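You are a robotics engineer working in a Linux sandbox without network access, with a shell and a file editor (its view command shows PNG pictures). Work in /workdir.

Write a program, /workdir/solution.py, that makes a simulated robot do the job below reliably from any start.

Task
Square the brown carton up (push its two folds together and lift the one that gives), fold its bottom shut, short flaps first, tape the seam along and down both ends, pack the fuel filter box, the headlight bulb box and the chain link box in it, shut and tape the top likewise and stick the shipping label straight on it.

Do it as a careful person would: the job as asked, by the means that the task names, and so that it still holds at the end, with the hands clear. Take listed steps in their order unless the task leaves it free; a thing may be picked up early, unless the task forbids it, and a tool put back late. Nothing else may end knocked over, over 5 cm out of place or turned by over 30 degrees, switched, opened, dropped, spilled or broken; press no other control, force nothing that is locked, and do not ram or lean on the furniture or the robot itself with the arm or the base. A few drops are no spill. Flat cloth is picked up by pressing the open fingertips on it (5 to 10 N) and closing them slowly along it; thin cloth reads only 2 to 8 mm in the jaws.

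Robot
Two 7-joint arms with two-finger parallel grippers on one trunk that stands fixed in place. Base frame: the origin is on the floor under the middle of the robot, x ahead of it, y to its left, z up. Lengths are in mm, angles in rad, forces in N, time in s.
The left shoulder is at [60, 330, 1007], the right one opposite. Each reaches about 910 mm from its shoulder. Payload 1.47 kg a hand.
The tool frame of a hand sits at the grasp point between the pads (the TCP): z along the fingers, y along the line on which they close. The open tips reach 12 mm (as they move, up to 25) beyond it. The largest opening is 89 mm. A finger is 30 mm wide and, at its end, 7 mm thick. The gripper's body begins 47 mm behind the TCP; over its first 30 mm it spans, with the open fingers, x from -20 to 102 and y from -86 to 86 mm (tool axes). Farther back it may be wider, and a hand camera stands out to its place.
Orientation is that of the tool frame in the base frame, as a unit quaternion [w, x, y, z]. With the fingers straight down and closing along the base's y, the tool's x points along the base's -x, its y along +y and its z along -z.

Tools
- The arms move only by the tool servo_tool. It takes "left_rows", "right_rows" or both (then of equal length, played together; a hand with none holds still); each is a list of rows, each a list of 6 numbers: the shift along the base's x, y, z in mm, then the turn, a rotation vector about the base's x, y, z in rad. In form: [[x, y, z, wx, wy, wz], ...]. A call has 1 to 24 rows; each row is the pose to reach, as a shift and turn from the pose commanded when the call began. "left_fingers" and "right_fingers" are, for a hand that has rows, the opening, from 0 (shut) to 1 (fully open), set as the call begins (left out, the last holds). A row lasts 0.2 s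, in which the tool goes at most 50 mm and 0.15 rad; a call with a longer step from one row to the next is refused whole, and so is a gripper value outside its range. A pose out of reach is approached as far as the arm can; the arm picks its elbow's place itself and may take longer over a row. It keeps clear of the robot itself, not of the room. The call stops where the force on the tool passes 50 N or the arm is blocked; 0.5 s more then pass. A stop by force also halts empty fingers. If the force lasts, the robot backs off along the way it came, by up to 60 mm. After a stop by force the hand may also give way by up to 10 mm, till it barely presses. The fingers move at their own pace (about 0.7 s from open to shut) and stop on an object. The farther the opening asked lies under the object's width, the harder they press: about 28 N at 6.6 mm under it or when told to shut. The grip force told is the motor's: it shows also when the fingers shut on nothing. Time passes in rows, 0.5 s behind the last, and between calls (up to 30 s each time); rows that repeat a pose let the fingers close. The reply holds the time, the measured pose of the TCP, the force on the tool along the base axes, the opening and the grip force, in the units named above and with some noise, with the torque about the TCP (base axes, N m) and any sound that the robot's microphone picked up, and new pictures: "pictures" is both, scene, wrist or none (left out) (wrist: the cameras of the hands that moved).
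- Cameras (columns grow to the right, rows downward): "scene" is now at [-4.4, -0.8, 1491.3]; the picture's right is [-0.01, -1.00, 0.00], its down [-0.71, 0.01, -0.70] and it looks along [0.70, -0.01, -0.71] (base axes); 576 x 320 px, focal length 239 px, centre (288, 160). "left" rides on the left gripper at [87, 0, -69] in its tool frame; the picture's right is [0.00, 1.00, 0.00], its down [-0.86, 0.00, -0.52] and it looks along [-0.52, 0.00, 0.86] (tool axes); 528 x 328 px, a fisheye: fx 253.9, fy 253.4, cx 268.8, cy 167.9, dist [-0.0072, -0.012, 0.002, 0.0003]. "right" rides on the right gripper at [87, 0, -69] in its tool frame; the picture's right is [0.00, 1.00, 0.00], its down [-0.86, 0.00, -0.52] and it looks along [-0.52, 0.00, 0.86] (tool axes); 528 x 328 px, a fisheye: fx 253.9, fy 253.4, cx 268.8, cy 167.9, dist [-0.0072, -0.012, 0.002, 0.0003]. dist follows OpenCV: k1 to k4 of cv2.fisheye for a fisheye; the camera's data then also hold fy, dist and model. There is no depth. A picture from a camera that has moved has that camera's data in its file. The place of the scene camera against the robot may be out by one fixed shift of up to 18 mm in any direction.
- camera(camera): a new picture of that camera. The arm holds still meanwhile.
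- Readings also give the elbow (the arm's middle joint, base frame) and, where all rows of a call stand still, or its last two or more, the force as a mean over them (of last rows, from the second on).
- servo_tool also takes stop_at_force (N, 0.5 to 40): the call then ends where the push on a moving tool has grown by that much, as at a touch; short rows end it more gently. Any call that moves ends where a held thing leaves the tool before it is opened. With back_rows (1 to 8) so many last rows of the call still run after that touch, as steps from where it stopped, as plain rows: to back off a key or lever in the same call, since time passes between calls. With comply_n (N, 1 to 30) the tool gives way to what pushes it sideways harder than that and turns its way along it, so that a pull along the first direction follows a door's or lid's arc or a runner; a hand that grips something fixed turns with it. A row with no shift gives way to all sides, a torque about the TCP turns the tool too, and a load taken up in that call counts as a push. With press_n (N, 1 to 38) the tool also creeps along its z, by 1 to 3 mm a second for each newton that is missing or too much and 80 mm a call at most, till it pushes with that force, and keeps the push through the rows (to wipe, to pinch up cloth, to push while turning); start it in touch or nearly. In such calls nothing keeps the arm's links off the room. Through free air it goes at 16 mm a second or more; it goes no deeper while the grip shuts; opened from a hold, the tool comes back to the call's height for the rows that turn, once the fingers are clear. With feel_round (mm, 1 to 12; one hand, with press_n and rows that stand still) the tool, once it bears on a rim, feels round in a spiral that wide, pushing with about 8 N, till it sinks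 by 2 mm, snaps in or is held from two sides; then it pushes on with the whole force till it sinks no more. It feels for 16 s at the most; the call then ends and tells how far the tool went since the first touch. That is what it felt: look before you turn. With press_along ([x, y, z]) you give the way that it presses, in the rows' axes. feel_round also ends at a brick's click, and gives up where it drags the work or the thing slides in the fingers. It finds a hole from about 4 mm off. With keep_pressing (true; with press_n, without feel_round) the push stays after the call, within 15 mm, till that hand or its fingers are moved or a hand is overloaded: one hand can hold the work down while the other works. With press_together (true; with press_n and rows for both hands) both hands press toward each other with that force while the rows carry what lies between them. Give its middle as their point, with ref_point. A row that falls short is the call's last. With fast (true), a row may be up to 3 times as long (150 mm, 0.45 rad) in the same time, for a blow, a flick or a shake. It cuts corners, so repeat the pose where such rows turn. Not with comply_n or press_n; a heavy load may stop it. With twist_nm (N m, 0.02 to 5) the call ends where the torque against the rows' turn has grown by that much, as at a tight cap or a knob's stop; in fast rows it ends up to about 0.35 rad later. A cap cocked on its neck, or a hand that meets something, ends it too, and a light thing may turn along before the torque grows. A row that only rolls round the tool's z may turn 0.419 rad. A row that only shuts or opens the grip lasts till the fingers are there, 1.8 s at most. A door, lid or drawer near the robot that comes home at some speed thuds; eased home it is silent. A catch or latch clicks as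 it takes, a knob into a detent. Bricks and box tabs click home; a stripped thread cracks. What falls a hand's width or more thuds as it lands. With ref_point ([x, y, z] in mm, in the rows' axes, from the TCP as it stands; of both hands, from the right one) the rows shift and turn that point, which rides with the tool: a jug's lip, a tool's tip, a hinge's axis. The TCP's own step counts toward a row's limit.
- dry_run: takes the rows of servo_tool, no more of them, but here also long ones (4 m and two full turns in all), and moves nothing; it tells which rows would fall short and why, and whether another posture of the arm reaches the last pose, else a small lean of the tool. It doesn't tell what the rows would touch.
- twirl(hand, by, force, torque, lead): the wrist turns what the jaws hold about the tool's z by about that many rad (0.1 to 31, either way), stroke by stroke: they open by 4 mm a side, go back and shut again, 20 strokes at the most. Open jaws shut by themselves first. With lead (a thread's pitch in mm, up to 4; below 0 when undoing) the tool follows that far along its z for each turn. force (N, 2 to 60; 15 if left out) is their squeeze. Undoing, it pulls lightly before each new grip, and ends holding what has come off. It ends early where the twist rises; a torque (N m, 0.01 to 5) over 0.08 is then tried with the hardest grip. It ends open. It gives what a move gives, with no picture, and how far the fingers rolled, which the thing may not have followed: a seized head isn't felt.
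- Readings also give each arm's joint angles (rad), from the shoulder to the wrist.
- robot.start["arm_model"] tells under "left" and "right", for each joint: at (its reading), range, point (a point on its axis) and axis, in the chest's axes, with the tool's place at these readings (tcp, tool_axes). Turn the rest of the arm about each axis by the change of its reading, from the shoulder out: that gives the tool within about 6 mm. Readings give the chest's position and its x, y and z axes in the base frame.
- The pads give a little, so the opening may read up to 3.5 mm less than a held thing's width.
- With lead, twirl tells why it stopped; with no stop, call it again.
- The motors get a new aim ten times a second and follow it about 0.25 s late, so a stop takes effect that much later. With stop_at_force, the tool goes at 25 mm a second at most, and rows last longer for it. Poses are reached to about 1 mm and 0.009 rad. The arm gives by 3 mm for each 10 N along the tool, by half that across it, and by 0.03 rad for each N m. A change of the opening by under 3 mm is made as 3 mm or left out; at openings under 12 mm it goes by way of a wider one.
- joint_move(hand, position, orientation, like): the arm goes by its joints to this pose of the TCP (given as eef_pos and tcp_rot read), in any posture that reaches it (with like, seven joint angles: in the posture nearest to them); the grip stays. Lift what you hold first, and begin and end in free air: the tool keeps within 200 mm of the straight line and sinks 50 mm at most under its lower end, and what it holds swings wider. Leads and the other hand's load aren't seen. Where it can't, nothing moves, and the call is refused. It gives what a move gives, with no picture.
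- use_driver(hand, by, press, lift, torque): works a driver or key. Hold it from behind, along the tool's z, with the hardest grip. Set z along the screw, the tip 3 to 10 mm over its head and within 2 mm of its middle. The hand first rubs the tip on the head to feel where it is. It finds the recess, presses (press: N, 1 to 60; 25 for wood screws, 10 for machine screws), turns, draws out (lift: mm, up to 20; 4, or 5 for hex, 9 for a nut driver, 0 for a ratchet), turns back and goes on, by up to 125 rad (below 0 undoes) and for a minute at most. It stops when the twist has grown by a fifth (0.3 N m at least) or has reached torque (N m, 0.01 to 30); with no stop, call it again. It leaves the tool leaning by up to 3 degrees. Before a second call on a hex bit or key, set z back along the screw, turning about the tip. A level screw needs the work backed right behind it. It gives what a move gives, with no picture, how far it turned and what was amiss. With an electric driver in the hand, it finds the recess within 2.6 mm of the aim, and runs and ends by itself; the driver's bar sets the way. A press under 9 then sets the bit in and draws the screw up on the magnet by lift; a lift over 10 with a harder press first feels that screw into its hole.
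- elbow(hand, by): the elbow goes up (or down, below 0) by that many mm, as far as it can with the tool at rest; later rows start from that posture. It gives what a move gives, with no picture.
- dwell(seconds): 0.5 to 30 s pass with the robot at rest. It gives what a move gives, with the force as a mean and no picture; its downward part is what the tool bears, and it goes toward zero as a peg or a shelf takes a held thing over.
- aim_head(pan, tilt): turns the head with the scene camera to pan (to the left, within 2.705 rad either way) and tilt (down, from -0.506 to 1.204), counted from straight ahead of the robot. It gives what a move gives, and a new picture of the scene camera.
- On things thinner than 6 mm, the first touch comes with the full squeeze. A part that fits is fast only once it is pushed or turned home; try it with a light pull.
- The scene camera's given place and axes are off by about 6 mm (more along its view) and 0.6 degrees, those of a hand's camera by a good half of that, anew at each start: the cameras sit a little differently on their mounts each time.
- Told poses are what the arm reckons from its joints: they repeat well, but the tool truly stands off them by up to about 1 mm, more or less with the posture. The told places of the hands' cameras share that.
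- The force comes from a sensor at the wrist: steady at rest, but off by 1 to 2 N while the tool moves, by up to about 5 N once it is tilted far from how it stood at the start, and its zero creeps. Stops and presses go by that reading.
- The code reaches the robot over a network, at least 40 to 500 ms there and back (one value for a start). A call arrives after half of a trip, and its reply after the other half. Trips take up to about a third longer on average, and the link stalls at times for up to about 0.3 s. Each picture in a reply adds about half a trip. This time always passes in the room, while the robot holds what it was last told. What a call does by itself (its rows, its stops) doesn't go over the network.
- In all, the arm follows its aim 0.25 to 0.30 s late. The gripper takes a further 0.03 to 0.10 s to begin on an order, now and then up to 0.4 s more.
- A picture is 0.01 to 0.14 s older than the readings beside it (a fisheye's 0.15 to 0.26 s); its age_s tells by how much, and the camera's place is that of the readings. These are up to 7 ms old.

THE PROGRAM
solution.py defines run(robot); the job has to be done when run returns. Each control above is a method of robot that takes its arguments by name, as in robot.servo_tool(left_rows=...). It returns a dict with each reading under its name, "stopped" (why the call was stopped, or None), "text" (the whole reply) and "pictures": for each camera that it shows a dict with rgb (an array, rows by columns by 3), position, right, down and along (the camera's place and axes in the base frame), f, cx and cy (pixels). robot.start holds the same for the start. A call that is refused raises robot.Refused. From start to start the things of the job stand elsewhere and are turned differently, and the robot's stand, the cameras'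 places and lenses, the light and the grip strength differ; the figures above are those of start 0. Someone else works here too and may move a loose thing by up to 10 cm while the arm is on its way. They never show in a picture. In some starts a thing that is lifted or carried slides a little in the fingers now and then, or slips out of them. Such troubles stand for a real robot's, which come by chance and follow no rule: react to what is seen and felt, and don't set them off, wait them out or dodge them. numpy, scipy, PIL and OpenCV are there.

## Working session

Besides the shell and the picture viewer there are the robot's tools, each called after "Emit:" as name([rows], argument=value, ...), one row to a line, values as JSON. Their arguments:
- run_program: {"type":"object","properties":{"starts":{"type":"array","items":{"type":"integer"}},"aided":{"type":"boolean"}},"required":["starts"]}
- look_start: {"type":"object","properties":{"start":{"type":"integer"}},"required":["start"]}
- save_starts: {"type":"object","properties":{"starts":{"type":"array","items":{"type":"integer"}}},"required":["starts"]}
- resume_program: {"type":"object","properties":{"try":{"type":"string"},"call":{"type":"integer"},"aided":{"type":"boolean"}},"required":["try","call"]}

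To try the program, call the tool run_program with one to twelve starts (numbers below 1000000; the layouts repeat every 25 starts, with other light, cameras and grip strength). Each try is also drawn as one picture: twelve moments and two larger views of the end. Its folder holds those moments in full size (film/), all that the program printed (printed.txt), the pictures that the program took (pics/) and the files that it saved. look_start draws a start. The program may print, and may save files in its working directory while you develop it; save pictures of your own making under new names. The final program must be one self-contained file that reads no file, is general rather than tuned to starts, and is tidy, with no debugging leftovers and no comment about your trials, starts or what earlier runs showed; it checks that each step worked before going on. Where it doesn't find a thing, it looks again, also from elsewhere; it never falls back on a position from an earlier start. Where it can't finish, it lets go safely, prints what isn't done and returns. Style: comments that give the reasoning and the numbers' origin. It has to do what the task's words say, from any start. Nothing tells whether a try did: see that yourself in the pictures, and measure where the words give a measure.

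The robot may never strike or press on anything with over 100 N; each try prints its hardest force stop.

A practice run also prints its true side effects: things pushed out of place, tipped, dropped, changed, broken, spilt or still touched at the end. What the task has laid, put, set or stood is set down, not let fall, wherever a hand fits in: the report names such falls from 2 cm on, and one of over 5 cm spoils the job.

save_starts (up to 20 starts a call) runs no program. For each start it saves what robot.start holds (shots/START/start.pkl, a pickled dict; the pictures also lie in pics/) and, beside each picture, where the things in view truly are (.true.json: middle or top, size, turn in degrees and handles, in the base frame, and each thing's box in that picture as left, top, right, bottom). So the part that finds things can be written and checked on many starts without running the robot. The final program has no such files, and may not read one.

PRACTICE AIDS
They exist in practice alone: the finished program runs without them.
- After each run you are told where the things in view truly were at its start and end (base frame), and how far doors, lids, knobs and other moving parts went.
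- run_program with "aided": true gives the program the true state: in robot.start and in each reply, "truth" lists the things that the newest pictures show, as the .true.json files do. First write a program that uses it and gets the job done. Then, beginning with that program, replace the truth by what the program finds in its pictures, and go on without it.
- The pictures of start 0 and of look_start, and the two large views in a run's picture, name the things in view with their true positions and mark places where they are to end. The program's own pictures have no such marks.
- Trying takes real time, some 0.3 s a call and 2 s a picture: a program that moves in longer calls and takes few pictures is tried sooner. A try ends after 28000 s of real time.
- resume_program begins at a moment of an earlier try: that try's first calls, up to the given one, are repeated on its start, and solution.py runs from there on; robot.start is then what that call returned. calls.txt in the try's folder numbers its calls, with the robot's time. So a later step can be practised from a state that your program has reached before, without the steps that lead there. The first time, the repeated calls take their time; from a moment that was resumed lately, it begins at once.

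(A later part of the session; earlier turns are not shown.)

```bash
cd /workdir && wc prog/*
```

```text
  192  1022  6780 prog/a_base.py
  217  1941 11536 prog/b_vision.py
  163   953  7920 prog/c_arms.py
  141  1228  7417 prog/d_poses.py
  581  3623 30766 prog/e_job.py
   89   800  6093 prog/z_dev.py
 1383  9567 70512 total
```

```bash
cd /workdir && cat prog/a_base.py prog/b_vision.py
```

```text
"""Erects, tapes, packs and labels a shipping carton with two arms.

Lengths are in mm, forces in N, angles in degrees. A pose is (position, rotation matrix).
The carton's axes are x across the seam (away from the robot), y along the seam (to the left)
and z up, from the middle of its four walls.
"""
import contextlib
import itertools
import math
from collections import namedtuple

import cv2
import numpy as np
from numpy.linalg import norm
from scipy.spatial.transform import Rotation


class Setback(Exception):
    """A step did not come out as planned; it may be tried again after a new look."""


# ---------------------------------------------------------------- geometry

def V(*values):
    return np.array(values, float)


X, Y, UP = np.eye(3)


def sind(angle):
    return math.sin(math.radians(angle))


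def cosd(angle):
    return math.cos(math.radians(angle))


def wrap(angle, period=360):
    return (angle + period / 2) % period - period / 2


def unit(v):
    return v / norm(v)


def heading(v):
    return math.degrees(math.atan2(v[1], v[0]))


def Ry(angle):
    c, s = cosd(angle), sind(angle)
    return V([c, 0, s], [0, 1, 0], [-s, 0, c])


def Rz(angle):
    c, s = cosd(angle), sind(angle)
    return V([c, -s, 0], [s, c, 0], [0, 0, 1])


def turn_between(Ra, Rb):
    return Rotation.from_matrix(Rb @ Ra.T).as_rotvec()


def blend(a, b, t):
    return a[0] + (b[0] - a[0]) * t, Rotation.from_rotvec(turn_between(a[1], b[1]) * t).as_matrix() @ a[1]


def ori(azimuth, tilt=0, roll=0):
    """Fingers down, then swung by tilt toward the azimuth. With no roll the camera is on that side."""
    return Rz(azimuth) @ Ry(-tilt) @ np.diag([1., -1., -1.]) @ Rz(roll)


def put(point, R, offset):
    """The pose that brings a point of the tool (offset, in tool axes) to a point of the room."""
    return point - R @ V(*offset), R


def moved(pose, shift):
    return pose[0] + shift, pose[1]


class Place(namedtuple('Place', 'p yaw')):
    """Where a thing stands: a point on the table and a turn about the vertical."""

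    def at(self, x=0, y=0, z=0):
        return self.p + Rz(self.yaw) @ V(x, y, z)

    def shifted(self, x=0, y=0):
        return Place(self.at(x, y), self.yaw)

    def raised(self, z):
        return Place(self.at(z=z), self.yaw)


# ---------------------------------------------------------------- the robot and the things

LEFT, RIGHT = HANDS = 'left', 'right'
SIDE = {LEFT: 1, RIGHT: -1}
OTHER = {LEFT: RIGHT, RIGHT: LEFT}
SHOULDER = {LEFT: V(60, 330, 1007), RIGHT: V(60, -330, 1007)}
OPEN = 89
TIP = 24.6                      # the shut fingertips, beyond the TCP
WRIST, WRIST_OFFSET = 247, 76   # the sixth joint lies this far behind and beside the TCP (arm model)
CAMERA = V(87, 0, -69)
CAMERA_AXES = {'right': Y, 'down': V(-0.856, 0, -0.517), 'along': V(-0.517, 0, 0.856)}

TABLE = 800
BOARD = 3.5
HALF_L, HALF_W = 105, 75        # the carton's inside; its creases lie on the inner faces
SHORT_HINGE, LONG_HINGE = 44, 48
FLAP = 76
LID = LONG_HINGE + BOARD        # from the middle to a shut end
RIM = LONG_HINGE + FLAP         # from the middle to an open end
FOLD = HALF_L + HALF_W          # from the middle of the flat carton to either fold
LYING = HALF_W + BOARD          # height of the middle when the carton lies on a long wall
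LABEL_HEIGHT = 75               # on its stand

Box = namedtuple('Box', 'colour length width height')
BOXES = {'fuel filter box': Box('yellow', 100, 50, 45),
         'headlight bulb box': Box('blue', 85, 45, 40),
         'chain link box': Box('green', 65, 40, 28)}


def tip_reach(gap):
    """The fingers swing on links, so their tips stand out less as they open."""
    return float(np.interp(gap, [0, 30, 45, 60, 75, 89], [TIP, 25.3, 24, 21.5, 17.7, 12.5]))


def wrist_place(hand, pose):
    """Where the sixth joint comes to lie: off the tool's axis, toward the shoulder."""
    z = pose[1][:, 2]
    back = pose[0] - WRIST * z
    out = back - SHOULDER[hand]
    return back - WRIST_OFFSET * unit(out - z * (out @ z))


def in_reach(hand, pose):
    """Upper arm and forearm make 649 mm; 625 leaves the elbow a little bent."""
    return norm(wrist_place(hand, pose) - SHOULDER[hand]) < 625


def leaned_into_reach(hand, pose):
    """The pose, tilted about the TCP as far as it takes to bring the wrist within reach."""
    axis = unit(np.cross(pose[0] - SHOULDER[hand], UP))
    leaned = [(pose[0], Rotation.from_rotvec(axis * angle).as_matrix() @ pose[1]) for angle in np.arange(0, 1, .05)]
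    return next((other for other in leaned if in_reach(hand, other)), pose)


def hand_points(pose, gap):
    """Points on the outside of a gripper: fingers, links, body, camera and plug housing."""
    tip, g = tip_reach(gap), gap / 2
    profile = [(g, tip), (g + 7, tip), (g + 8, tip - 30), (g + 16, tip - 45), (g + 34, tip - 58), (52 + .8 * g, -38 - .6 * g)]
    points = [(x, y, z) for x in (-15, 0, 15) for y, z in profile]
    points += [(x, y, z) for y in (0, 45) for x, z in ((-20, -47), (20, -47), (-38, -80), (38, -80))]
    points += [(102, 20, -58), (72, 20, -75), (-62, 25, -105), (-62, 25, -145)]
    points = V(*points)
    return np.vstack([points, points * [1, -1, 1]]) @ pose[1].T + pose[0]


# An upright block on the table, with its outline rounded off by a radius.
Block = namedtuple('Block', 'place half_x half_y height radius', defaults=[0])


def blocks_of(name, place):
    if name in BOXES:
        box = BOXES[name]
        return [Block(place, box.length / 2, box.width / 2, box.height)]
    if name == 'flat carton':
        return [Block(place, RIM, FOLD, 3 * BOARD)]
    if name == 'label':         # with the column and the foot of its stand
        return [Block(place.shifted(5), 63, 39, LABEL_HEIGHT + 2), Block(place.shifted(18), 55, 55, 15)]
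    return [Block(place.shifted(10), 70, 12, 42), Block(place.shifted(130, 28), 0, 0, 58, 56),  # handle, roll
            Block(place.shifted(215, -15), 20, 15, 58, 15)]                                     # and nose of the gun


def clearance(points, blocks):
    """The least distance from the points to the blocks; 0 if one is inside."""
    least = 999
    for block in blocks:
        local = (points - block.place.p) @ Rz(block.place.yaw)
        aside = norm(np.maximum(abs(local[:, :2]) - (block.half_x, block.half_y), 0), axis=1) - block.radius
        least = min(least, np.hypot(np.maximum(aside, 0), np.maximum(local[:, 2] - block.height, 0)).min())
    return least


def footprint(place, half_x, half_y):
    """Points over a rectangle on the table, so close that the smallest box can't stand between them."""
    xs, ys = (np.linspace(-h, h, int(h / 13) + 2) for h in (half_x, half_y))
    return (xs[:, None, None] * X + ys[None, :, None] * Y).reshape(-1, 3) @ Rz(place.yaw).T + place.p


# ---------------------------------------------------------------- seeing

def project(pic, points):
    """Pixel places of points of the room in a fisheye picture."""
    d = np.float32(points - pic['position'])
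    x, y, z = (d @ np.float32(pic[axis]) for axis in ('right', 'down', 'along'))
    r = np.hypot(x, y) + 1e-6
    t = np.arctan2(r, z)
    s = t * np.polyval(np.float32([*pic['dist'][::-1], 1]), t * t) / r
    return np.float32(np.stack([pic['cx'] - .5 + pic['f'] * s * x, pic['cy'] - .5 + pic['fy'] * s * y], -1))


def tones(pic, points):
    """The picture at a grid of points: log green, and the logs of red and of blue over green, which shade leaves alone."""
    if 'tones' not in pic:
        r, g, b = np.log(np.float32(pic['rgb']) + 12).transpose(2, 0, 1)   # 12 quiets the grain in the dark
        pic['tones'] = np.dstack([g, r - g, b - g])
    return cv2.remap(pic['tones'], project(pic, points), None, cv2.INTER_LINEAR, borderMode=cv2.BORDER_REPLICATE)


def overhead(pic, centre, yaw, half, px):
    """The picture laid on the level plane through centre, px mm to a pixel, with its first axis along yaw."""
    xs, ys = (np.arange(-round(h / px), round(h / px) + 1) * px for h in half)
    points = centre + xs[:, None, None] * Rz(yaw)[:, 0] + ys[None, :, None] * Rz(yaw)[:, 1]
    return tones(pic, points), points


def ramp(value, none, full):
    return np.clip((value - none) / (full - none), 0, 1)


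# How much a pixel looks like each stuff. Typical (red, blue) tones: wood (.30, -.52), card (.31, -.42),
# yellow (.25, -.80), blue (-.16, .15), green (-.16, -.35), red (.75, -.17), white (.06, -.10).
COLOURS = {
    'yellow': lambda g, r, b: ramp(b, -.60, -.70) * ramp(r, .40, .33) * ramp(r, 0, .1) * ramp(g, 3.8, 4.1),
    'blue': lambda g, r, b: ramp(b - r, .12, .22) * ramp(b, -.05, .03) * ramp(g, 3.6, 3.9),
    'green': lambda g, r, b: ramp(r, 0, -.08) * ramp(b, -.12, -.22) * ramp(g, 3.6, 3.9),
    'red': lambda g, r, b: ramp(r + b, .15, .28) * ramp(r, .35, .45),
    'white': lambda g, r, b: ramp(g, 4.95, 5.15) * ramp(b - r, -.35, -.25),
    'card': lambda g, r, b: ramp(abs(b + .42), .12, .06) * ramp(abs(r - .31), .14, .08) * ramp(g, 3.9, 4.2),
    'wood': lambda g, r, b: ramp(abs(b + .5), .2, .15) * ramp(abs(r - .31), .16, .12) * ramp(g, 4.3, 4.5),
}

# A model is a list of marks: level lines or patches, given in the thing's axes at a height z over the table,
# where a picture should show an 'edge', a dark 'line' or one of the colours.
Mark = namedtuple('Mark', 'kind z x0 x1 y0 y1 weight', defaults=[1])


def outline(kind, z, x0, x1, y0, y1):
    return [Mark(kind, z, x, x, y0, y1) for x in (x0, x1)] + [Mark(kind, z, x0, x1, y, y) for y in (y0, y1)]


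def panel(colour, z, x0, x1, y0, y1):
    return outline('edge', z, x0, x1, y0, y1) + [Mark(colour, z, x0, x1, y0, y1, 2)]


def box_model(box, floor=0):
    return panel(box.colour, floor + box.height, -box.length / 2, box.length / 2, -box.width / 2, box.width / 2)


def label_model(height):
    return panel('white', height, -57, 57, -38, 38)


def rim_model(middle):
    """The cut edges of four upright flaps, for a carton whose middle is so high."""
    w, l = HALF_W + BOARD / 2, HALF_L + BOARD / 2
    return [mark for s in (-1, 1) for mark in (
        Mark('edge', middle + RIM - 1, s * w, s * w, -100, 100),
        Mark('edge', middle + SHORT_HINGE + FLAP - 1, -70, 70, s * l, s * l))]


def lid_model(middle):
    """The right part of two shut long flaps, and their seam; the left hand covers the rest."""
    z, w = middle + LID, HALF_W + 1
    return [Mark('edge', z, -w, -w, -100, 20), Mark('edge', z, w, w, -100, 20), Mark('line', z, 0, 0, -100, 20),
            Mark('edge', z - 5, -70, 70, -HALF_L - 1, -HALF_L - 1), Mark('card', z, -70, 70, -100, 20)]


def taped_model(middle):
    """A shut end, with the 48 mm tape along it."""
    z = middle + LID
    return outline('edge', z - 1, -HALF_W - 1, HALF_W + 1, -HALF_L, HALF_L) + outline('edge', z, -24, 24, -107, 107)[2:]


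# The two slots between the flaps lie 30 mm left of the middle when the bottom flaps face the robot.
FLAT_MODEL = [mark for s in (-1, 1) for mark in (
    Mark('edge', 11, s * 123, s * 123, -177, 27), Mark('edge', 11, s * 119.5, s * 119.5, 33, 177, .7),
    Mark('edge', 11, -118, 118, s * 176 - 1, s * 176 - 1), Mark('line', 11, s * 84 - 34, s * 84 + 34, 30, 30, 1.5))
] + [Mark('card', 11, -115, 115, -170, 170, 2)]

TUBE_MODEL = panel('card', 2 * LYING, -RIM, RIM, -HALF_L, HALF_L)

# The gun lies on its side: the red handle along x, and the red hub of the roll, 38 mm in radius.
GUN_MODEL = [Mark('red', 40, -58, 66, -9, 9, 2), Mark('red', 55, 104, 156, 2, 54, 2),
             Mark('edge', 40, -58, -58, -8, 8, .5)] + [mark for s in (-1, 1) for mark in (
                 Mark('edge', 40, -55, 66, s * 11, s * 11), Mark('edge', 55, 130 + s * 38, 130 + s * 38, 21, 33, .5),
                 Mark('edge', 55, 124, 136, 27 + s * 38, 27 + s * 38, .5))]

# For each thing: its model, and the least score that counts as seen (about 80 % of a clear view's).
MODELS = {'flat carton': (FLAT_MODEL, .55), 'tape gun': (GUN_MODEL, .72), 'label': (label_model(LABEL_HEIGHT), .7),
          **{name: (box_model(box), .64) for name, box in BOXES.items()}}


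def response(image, kind, axis, px):
    """From 0 to 1, how well each pixel shows a colour, or an edge or dark line met along the axis."""
    if kind in COLOURS:
        return COLOURS[kind](*image.transpose(2, 0, 1))
    size = [round(3 / px) | 1] * 2
    size[axis] = round(14 / px) | 1             # smoothing along a line takes out grain and print
    smooth = cv2.blur(image if kind == 'edge' else image[..., 0], tuple(size))
    step = max(1, round((2 if kind == 'edge' else 5) / px))
    before, after = np.roll(smooth, step, axis), np.roll(smooth, -step, axis)
    if kind == 'edge':
        contrast = np.sqrt((after - before) ** 2 @ np.float32([1, 4, 4]))
    else:
        contrast = np.maximum(np.minimum(before, after) - smooth, 0)
    return contrast / (contrast + .12)          # saturates, so that one strong edge can't outvote the rest


def sweep(pic, model, centre, reach, yaws, px):
    """The best (score, place) of a model on a grid within reach of centre."""
    half = [max(abs(v) for mark in model for v in mark[i:i + 2]) + reach + 8 + 3 * px for i in (2, 4)]
    n, total = round(reach / px), sum(mark.weight for mark in model)
    best = -1, None
    for yaw in yaws:
        planes, sums, score = {}, {}, 0
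        for kind, z, x0, x1, y0, y1, weight in model:
            if z not in planes:
                planes[z] = overhead(pic, centre + z * UP, yaw, half, px)[0]
            axis = int(x0 != x1)
            if (kind, z, axis) not in sums:
                sums[kind, z, axis] = cv2.integral(response(planes[z], kind, axis, px))
            ci, cj = (size // 2 - n for size in planes[z].shape[:2])
            i0, i1 = ci + round(x0 / px), ci + round(x1 / px) + 1
            j0, j1 = cj + round(y0 / px), cj + round(y1 / px) + 1
            a, b, c, d = (sums[kind, z, axis][i:i + 2 * n + 1, j:j + 2 * n + 1] for i in (i0, i1) for j in (j0, j1))
            score = score + (a - b - c + d) * (weight / total / (i1 - i0) / (j1 - j0))
        i, j = np.unravel_index(np.argmax(score), score.shape)
        if score[i, j] > best[0]:
            best = score[i, j], Place(centre, yaw).shifted((i - n) * px, (j - n) * px)
    return best


def match(pic, model, guess, reach, spread):
    """The best (score, place) within reach (mm) and spread (degrees) of a guess, from coarse to fine."""
    size = max(abs(v) for mark in model for v in mark[2:6])
    for px in (3, 1.5, .75) if size > 80 else (2, 1, .5):
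        step = math.degrees(px / size) * (2 if px >= 2 else 1)      # moves the model's rim by a pixel or two
        count = math.ceil(spread / step)
        score, guess = sweep(pic, model, guess.p, reach, guess.yaw + step * np.arange(-count, count + 1), px)
        reach, spread = 2 * px, step
    return score, Place(guess.p, wrap(guess.yaw))


def spot(pic, name, near, reach):
    """The place of a thing within reach of a point, however it is turned, or None."""
    model, least = MODELS[name]
    symmetric = name not in ('flat carton', 'tape gun')
    if symmetric:       # one patch of a colour of its own: begin where that colour is densest
        patch = model[-1]
        image, points = overhead(pic, near + patch.z * UP, 0, (reach, reach), 3)
        density = cv2.GaussianBlur(response(image, patch.kind, 0, 3), (0, 0), patch.y1 / 3)
        near, reach = points.reshape(-1, 3)[np.argmax(density)] - patch.z * UP, 36
    score, place = match(pic, model, Place(near, 0), reach, 90 if symmetric else 180)
    return place if score > least else None


def table_edges(pic, centre):
    """The x of the table's near edge and the y of its left one, or of as much as is seen of it."""
    image, points = overhead(pic, centre, 0, (330, 420), 3)
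    wood = response(image, 'wood', 0, 3)
    i, j = (size // 2 for size in wood.shape)
    rows = wood[:i, j - 50:j + 50].mean(1)
    near = np.argmax(np.cumsum(.3 - rows))      # where the rows change from mostly floor to mostly table
    columns = wood[near + 10:near + 90, j:].mean(0)
    return points[near + 1, 0, 0], points[0, j + np.argmax(np.cumsum(columns - .5)), 1]


def taped(pic, middle, y, z):
    """Whether the carton's middle line is redder than the card beside it, at (y, z) in the carton's axes."""
    def redness(xs):
        return np.median(tones(pic, V([middle.at(x, y, z) for x in xs])) @ V(0, 1, -1))
    return redness(range(-14, 15, 2)) - redness([s * x for s in (-1, 1) for x in range(40, 66, 3)]) > .12


def mount_error(pics):
    """How far a hand camera sits off its told place (tool axes), from where it sees the open fingertips."""
    camera = dict(pics[0], position=CAMERA, **CAMERA_AXES)
    # The dark fingers stay put while the table passes behind them, so each pixel's brightest value outlines them.
    image = np.float32(np.minimum(np.max([pic['rgb'][..., 0] for pic in pics], 0), 150))
    corner = np.zeros((41, 81), np.float32)     # dark within the outer side and the tip; 4 pixels to a mm
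    corner[15:20, :38], corner[21:26, :38] = -1 / 190, 1 / 190
    corner[:18, 35:40] -= 1 / 90
    corner[:18, 41:46] += 1 / 90
    ys, zs = np.arange(35, 70, .25), np.arange(-12, 32, .25)
    A, b = np.zeros((3, 3)), np.zeros(3)
    for side in (-1, 1):
        points = 15 * X + side * ys[:, None, None] * Y + zs[None, :, None] * UP
        fit = cv2.matchTemplate(cv2.remap(image, project(camera, points), None, cv2.INTER_LINEAR), corner, cv2.TM_CCORR)
        i, j = np.unravel_index(np.argmax(fit), fit.shape)
        ray = unit(points[i + 20, j + 40] - CAMERA)
        across = np.eye(3) - np.outer(ray, ray)
        A += across
        b += across @ (V(15, side * (OPEN / 2 + 7), 11) - CAMERA)
    error = np.linalg.solve(A, b)
    return error if norm(error) < 15 else np.zeros(3)      # more than that is no mount error but a bad fit


def held_centre(pic, colour):
    """The pixel in the middle of the largest patch of a colour: of the held thing, which is nearest."""
    r, g, b = np.log(np.float32(cv2.blur(pic['rgb'], (3, 3))) + 12).transpose(2, 0, 1)
    mask = cv2.morphologyEx(np.uint8(COLOURS[colour](g, r - g, b - g) > .5), cv2.MORPH_CLOSE, np.ones((9, 9)))
    count, _, stats, centres = cv2.connectedComponentsWithStats(mask)
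    return centres[1 + np.argmax(stats[1:, cv2.CC_STAT_AREA])] if count > 1 else V(-999, -999)
```

```bash
cd /workdir && cat prog/c_arms.py prog/d_poses.py
```

```text
# ---------------------------------------------------------------- moving

def view_pose(hand, target, distance):
    """A pose whose camera has the target in the part of the picture that the fingers leave free."""
    out = target - SHOULDER[hand]
    aim = V(-sind(19), 0, cosd(19))     # 12 degrees above the picture's middle
    for tilt in range(19, 60, 5):       # straight down where the arm reaches, else aslant
        R = ori(heading(out) if hand == LEFT else 0, tilt)
        pose = target - R @ (aim * distance + CAMERA), R
        if in_reach(hand, pose):
            break
    return pose


# Out of each other's way, and higher than the standing carton.
REST = {LEFT: (V(450, 260, 1130), ori(-30, 25)), RIGHT: (V(450, -560, 1130), ori(20, 25))}


# Joint angles (rad): the usual posture, and those for taping. The right elbow out leaves the last joint its range,
# and the left elbow back lets the right forearm pass.
ELBOW_UP = 0, -.2, 0, 1.7, 0, 1.3, 0
ELBOW_OUT = 1, -.8, -.8, 2.2, -.7, .9, -1
ELBOW_BACK = .95, .6, -.75, 2.2, .7, -.7, -.9


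class Arms:
    """The robot's controls, in absolute poses."""

    def __init__(self, robot):
        self.robot = robot
        self.readings = dict(robot.start)
        self.aim = {hand: self.pose(hand) for hand in HANDS}        # the commanded poses
        self.holding = {hand: None for hand in HANDS}               # the pose in which a held thing was taken
        self.first_pics = {hand: [] for hand in HANDS}
        self.mount = {}
        self.heard = ''

    def call(self, control, **arguments):
        reply = getattr(self.robot, control)(**arguments)
        self.readings.update(reply)
        self.heard = str(reply.get('heard'))
        return reply

    def pose(self, hand):
        w, x, y, z = self.readings[hand + '_tcp_rot']
        return V(*self.readings[hand + '_eef_pos']), Rotation.from_quat([x, y, z, w]).as_matrix()

    def force(self, hand):
        return V(*self.readings[hand + '_force'])

    def gap(self, hand):
        return self.readings[hand + '_finger_gap']

    def wait(self, seconds=.5):
        self.call('dwell', seconds=seconds)

    def unwind(self, hand, pose, posture=ELBOW_UP):
        """Goes by the joints to a pose; the posture's first angle counts from the pose's direction."""
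        x, y, z, w = Rotation.from_matrix(pose[1]).as_quat().tolist()
        swing = -SIDE[hand] * math.radians(heading(pose[0] - SHOULDER[hand]))
        for _ in range(2):
            try:
                self.call('joint_move', hand=hand, position=pose[0].tolist(), orientation=[w, x, y, z],
                          like=[swing + posture[0], *posture[1:]])
                break
            except self.robot.Refused:      # the joints' way would swing too wide: get nearer first
                self.move(hand, pose)
                self.call('elbow', hand=hand, by=200)
        self.wait()
        self.aim[hand] = self.pose(hand)

    def path(self, ways, gaps=None, step=45, turn=.14, touch=None):
        """Takes the hands together through {hand: [poses]}, by step mm and turn rad a row at most.

        With touch (N) it ends at a contact, and tells whether there was one.
        """
        rows, last = [], {hand: self.aim[hand] for hand in ways}
        for poses in zip(*ways.values()):
            goal = dict(zip(ways, poses))
            count = math.ceil(max(max(norm(goal[h][0] - last[h][0]) / step,
                                      norm(turn_between(last[h][1], goal[h][1])) / turn, 1) for h in ways))
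            rows += [{h: blend(last[h], goal[h], (i + 1) / count) for h in ways} for i in range(count)]
            last = goal
        for first in range(0, len(rows), 24):
            batch = rows[first:first + 24]
            arguments = {'stop_at_force': touch} if touch else {}
            for hand in ways:
                p, R = self.aim[hand]
                arguments[hand + '_rows'] = [np.r_[row[hand][0] - p, turn_between(R, row[hand][1])].tolist() for row in batch]
                if gaps and hand in gaps and not first:
                    arguments[hand + '_fingers'] = gaps[hand] / OPEN
            reply = self.call('servo_tool', **arguments)
            stopped = reply['stopped'] or ('out of reach' in reply['text'] and 'a pose is out of reach')
            if not stopped:
                self.aim.update(batch[-1])
                continue
            self.aim.update({hand: self.pose(hand) for hand in ways})
            if 'left the tool' in stopped and not any(self.holding[hand] for hand in ways):
                # Only card that lay between open fingers has come away: go on from the nearest row.
                done = np.argmin([sum(norm(row[h][0] - self.aim[h][0]) for h in ways) for row in batch])
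                return self.path({h: [row[h] for row in rows[first + done:]] for h in ways}, None, step, turn, touch)
            if touch and 'as was asked' in stopped:
                return True
            raise Setback(stopped)
        return False

    def move(self, hand, *poses, gap=None, **pace):
        return self.path({hand: poses}, None if gap is None else {hand: gap}, **pace)

    def shift(self, hand, by, **pace):
        return self.move(hand, moved(self.aim[hand], by), **pace)

    def grip(self, hand, gap):
        self.move(hand, self.aim[hand], gap=gap)

    def travel(self, goals, over, gaps=None, **pace):
        """Takes the hands to {hand: pose}: up to the height over, across, and down."""
        ways = {}
        for hand, goal in goals.items():
            if norm(self.force(hand)) < 3 < norm(self.aim[hand][0] - self.pose(hand)[0]) - 2:
                self.aim[hand] = self.pose(hand)        # it has given way, as both hands do at a touch of either
            start, end = (moved(pose, max(over - pose[0][2], 0) * UP) for pose in (self.aim[hand], goal))
            # Half way as seen from the resting hand, so that the wrist never takes the way past its limit.
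            rest = REST[hand][1]
            half = Rotation.from_rotvec((turn_between(rest, start[1]) + turn_between(rest, end[1])) / 2)
            middle = (start[0] + end[0]) / 2, half.as_matrix() @ rest
            ways[hand] = [leaned_into_reach(hand, pose) for pose in (start, middle, end)] + [goal]
        self.path(ways, gaps, **pace)

    def rest(self, hand):
        """Takes a hand aside. Its elbow drifts from move to move, and is set right here, in free air."""
        if norm(self.aim[hand][0] - REST[hand][0]) > 5:
            with contextlib.suppress(Setback):
                self.travel({hand: REST[hand]}, REST[hand][0][2])
            self.unwind(hand, REST[hand])

    def bear(self, hand, pose, newtons, idle=None):
        """Presses down where the pose just touches; tells how far below it the hand came.

        idle is the upward force read in free air, if the hand isn't there now. The arm gives 0.6 mm a newton.
        """
        idle = self.force(hand)[2] if idle is None else idle
        self.move(hand, moved(pose, -.6 * newtons * UP), step=8)
        for _ in range(3):
            missing = newtons - (self.force(hand)[2] - idle)
            if abs(missing) < 2:
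                break
            self.shift(hand, -np.clip(.6 * missing, -5, 4) * UP)
        return pose[0][2] - self.pose(hand)[0][2]

    def picture(self, hand):
        self.wait()     # the arm is still settling after a move, and a picture is up to 0.26 s old
        pic = self.call('camera', camera=hand)['pictures'][hand]
        if len(self.first_pics[hand]) < 6:
            self.first_pics[hand].append(pic)
            self.mount[hand] = mount_error(self.first_pics[hand])
        return dict(pic, position=V(*pic['position']) + self.pose(hand)[1] @ self.mount[hand])

    def look(self, hand, target, distance, over):
        self.travel({hand: view_pose(hand, target, distance)}, over, {hand: OPEN})
        return self.picture(hand)


# ---------------------------------------------------------------- how the hands meet the work

SLIDE = 100                     # the carton is slid right as it opens, so that its overbend needs no more room
STOP = FOLD + 7                 # where the left fingers wait for the left fold
LEAST_LEAN = 20                 # of the hands at the end of a quarter turn; their cameras then stay above the label
HIGH_GRIP = 15                  # how far above its middle they hold a carton that comes to stand low
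GUN_GRIP = V(35, 0, 33)         # the TCP on the handle, close to the gun's weight
ROLLER = V(236, -33, 29.5) - GUN_GRIP
# How far the roller gives way (mm per N, carton axes) at the gun's highest and lowest pitch.
GIVE = {95: V([0, 0, 0], [0, 1.4, 0], [0, 0, .35]), 40: V([0, 0, 0], [0, 1.3, -.47], [0, -.47, .55])}

# In the carton the gripper (147 mm wide round the largest box) fits only on the middle line, so two boxes lie end
# to end and the smallest on top. The tilt, and the grip off the box's middle, keep camera and plug off the flaps.
Slot = namedtuple('Slot', 'y floor tilt grip')
SLOTS = {'fuel filter box': Slot(48, 2 * BOARD, 0, 13),
         'headlight bulb box': Slot(-53, 2 * BOARD, 25, -18),
         'chain link box': Slot(40, 2 * BOARD + 45, 0, 5)}
WIDEST_GAP = 52.5               # that the knuckles have room for between the long walls


def drag_pose(flat):
    return put(flat.at(z=3 * BOARD), ori(0, 10), (-15, 0, tip_reach(OPEN)))


def swung(flat, end, angle):
    """Pushed sideways near one end (+1 or -1), a sheet turns about a point 80 mm beyond its middle."""
    return Place(flat.at(y=-80 * end), flat.yaw + angle).shifted(y=80 * end)


def swing_pose(flat, end, sense, back=0):
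    """Shut fingers against the flap tips near one end, on the side from which they turn the carton in this sense."""
    return put(flat.at(end * sense * (RIM + 14 + back), 155 * end, 2.5), ori(0), (0, 0, TIP))


def squaring_poses(flat, angle, squeeze):
    """Both hands at the folds, with the short walls raised by the angle.

    The folds only give if they are pushed at the height of their creases, so each hand bears with one edge of a
    tilted fingertip. The right jaws are a little open, so that they straddle their fold as it rises.
    """
    stop = STOP - np.interp(angle, [25, 85], [0, SLIDE])
    tilt, height = np.interp(angle, [25, 85], [14, 42]), np.interp(angle, [25, 85], [BOARD, 15])
    radius = 2 * HALF_W - squeeze
    fold = flat.at(0, stop - 2 * HALF_L - radius * cosd(angle), max(BOARD + radius * sind(angle), 9.5))
    return {LEFT: put(flat.at(0, stop, height), ori(flat.yaw - 90, tilt, -90), (0, 7, TIP)),
            RIGHT: put(fold, ori(flat.yaw + 90, np.interp(angle, [60, 100], [15, 6]), 90), (0, 12.5, tip_reach(25)))}


def clamp_poses(point, yaw, lean, half):
    """Shut fingertips against both short walls, half mm to either side of a point.

    The left ones bear with one corner, as a pivot; the right ones with a 30 mm edge, which turns the carton as they lean.
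    """
    axis = Rz(yaw) @ Y
    tilt = 45 - .6 * min(yaw, 0)        # keeps the right wrist from coming too near its shoulder
    return {LEFT: put(point + half * axis, ori(yaw - 90, 42, -70), (15, 7, TIP)),
            RIGHT: put(point - half * axis, Rz(yaw) @ Ry(lean) @ ori(90, tilt, 90), (0, -7, TIP))}


def on_flap(middle, inward, angle, radius, aside=0):
    """A point on the outside of the flap that folds toward inward (carton axes), radius mm from its crease."""
    crease = LONG_HINGE * UP - HALF_W * inward if inward[0] else SHORT_HINGE * UP - HALF_L * inward
    along, outward = cosd(angle) * UP + sind(angle) * inward, sind(angle) * UP - cosd(angle) * inward
    return middle.at(*crease + radius * along + BOARD * outward + aside * (Y if inward[0] else X))


def far_flap_pose(middle, angle, above):
    """The 30 mm edge of the shut left fingers across the far flap's tip."""
    return put(on_flap(middle, -X, angle, FLAP, 65) + above * UP, ori(middle.yaw - 90, 38, -90), (0, -7, TIP))


def pressing(point, azimuth, tilt, gap=0, finger=0):
    """The lower edge of tilted fingertips on a point: the middle of the jaws, or the inner face of one (+1, -1)."""
    return put(point, ori(azimuth, tilt), (-15, finger * gap / 2, tip_reach(gap)))


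def box_grasp(box, place, tilt, grip, floor=0, cant=0):
    """The fingertips 18 mm down the sides of a box, with the camera toward its yaw.

    The hand may cant sideways, away from a neighbour; the box then rights itself between the pads.
    """
    R = Rz(place.yaw + 90) @ Ry(cant) @ ori(-90, tilt)
    return put(place.at(grip, 0, floor + box.height - 18), R, (0, 0, tip_reach(box.width)))


def slot_pose(carton, name, above=0):
    """The left hand with a box in or above its slot. High up it leans back, to stay within reach."""
    slot = SLOTS[name]
    place = Place(carton.at(y=slot.y), carton.yaw - 90)
    lean = np.interp(slot.floor + above, [100, 190], [0, 15 if slot.y > 0 else 0])
    return box_grasp(BOXES[name], place.shifted(lean), slot.tilt + lean, slot.grip, slot.floor + above)


def gun_grasp(gun):
    """Tilted 45 degrees, the wrist has the range for the whole stroke."""
    return gun.at(*GUN_GRIP), ori(gun.yaw, 45)


def gun_pose(roller, yaw, pitch):
    """The right hand with the gun's roller at a point and its handle pitch degrees above the way it travels."""
    nose = -(cosd(pitch) * Y + sind(pitch) * UP)
    axes = Rz(yaw) @ np.column_stack([nose, np.cross(-X, nose), -X])
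    return roller - axes @ ROLLER, axes @ ori(0, 45)


def tape_stroke():
    """(roller's middle, surface normal, pitch) in carton axes: up the right end, along the seam and down the left end.

    The roller is 12.5 mm in radius and the creases are notched, so it rounds a corner on an arc of 18 mm.
    The gun's plate clears the first wall from a pitch of 85 on, and the last one up to 45.
    """
    def point(y, z, slope, pitch):
        normal = sind(slope) * Y + cosd(slope) * UP
        return V(0, y, z) + 18 * normal, normal, pitch
    return ([point(-102, z, -90, 95) for z in (-10, 0, 12, 24, 36)]
            + [point(-102, 46, slope, 85 - slope / 9) for slope in range(-90, 1, 15)]
            + [point(y, 46, 0, np.interp(y, [-30, 10, 85], [85, 78, 40])) for y in range(-90, 91, 15)]
            + [point(102, 46, slope, 40) for slope in range(0, 91, 15)]
            + [point(102, z, 90, 40) for z in (40, 32, 22, 11, 0, -10)])


def way_aside(middle):
    """Poses that take the left hand off the seam and down on the near flap.

    It lies down in the plane of its arm, so that the wrist bends downward, under the right forearm. Then it swings
    and rolls out of the way of the right hand's camera.
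    """
    point = middle.at(-58, 0, LID)
    azimuth = heading(point - SHOULDER[LEFT])
    hold = put(point, ori(azimuth + 20, 72, 50), (-15, 7, TIP))
    return [*(pressing(point + V(-45, 55, 25), azimuth, tilt) for tilt in (35, 70)),
            moved(hold, V(-20, 15, 25)), hold]


# The left hand lies down here, close in and in the plane of its arm, so that its wrist always bends the same way.
LEVEL = V(525, 125, 1010), ori(-24, 85, -90)


def label_grasp(label, height, tilt, skew):
    """Jaws one above the other, 18 mm over the label's near end and skew degrees off its length."""
    return put(label.at(-39, 0, height), ori(label.yaw + skew, tilt, -90), (0, 0, TIP))
```

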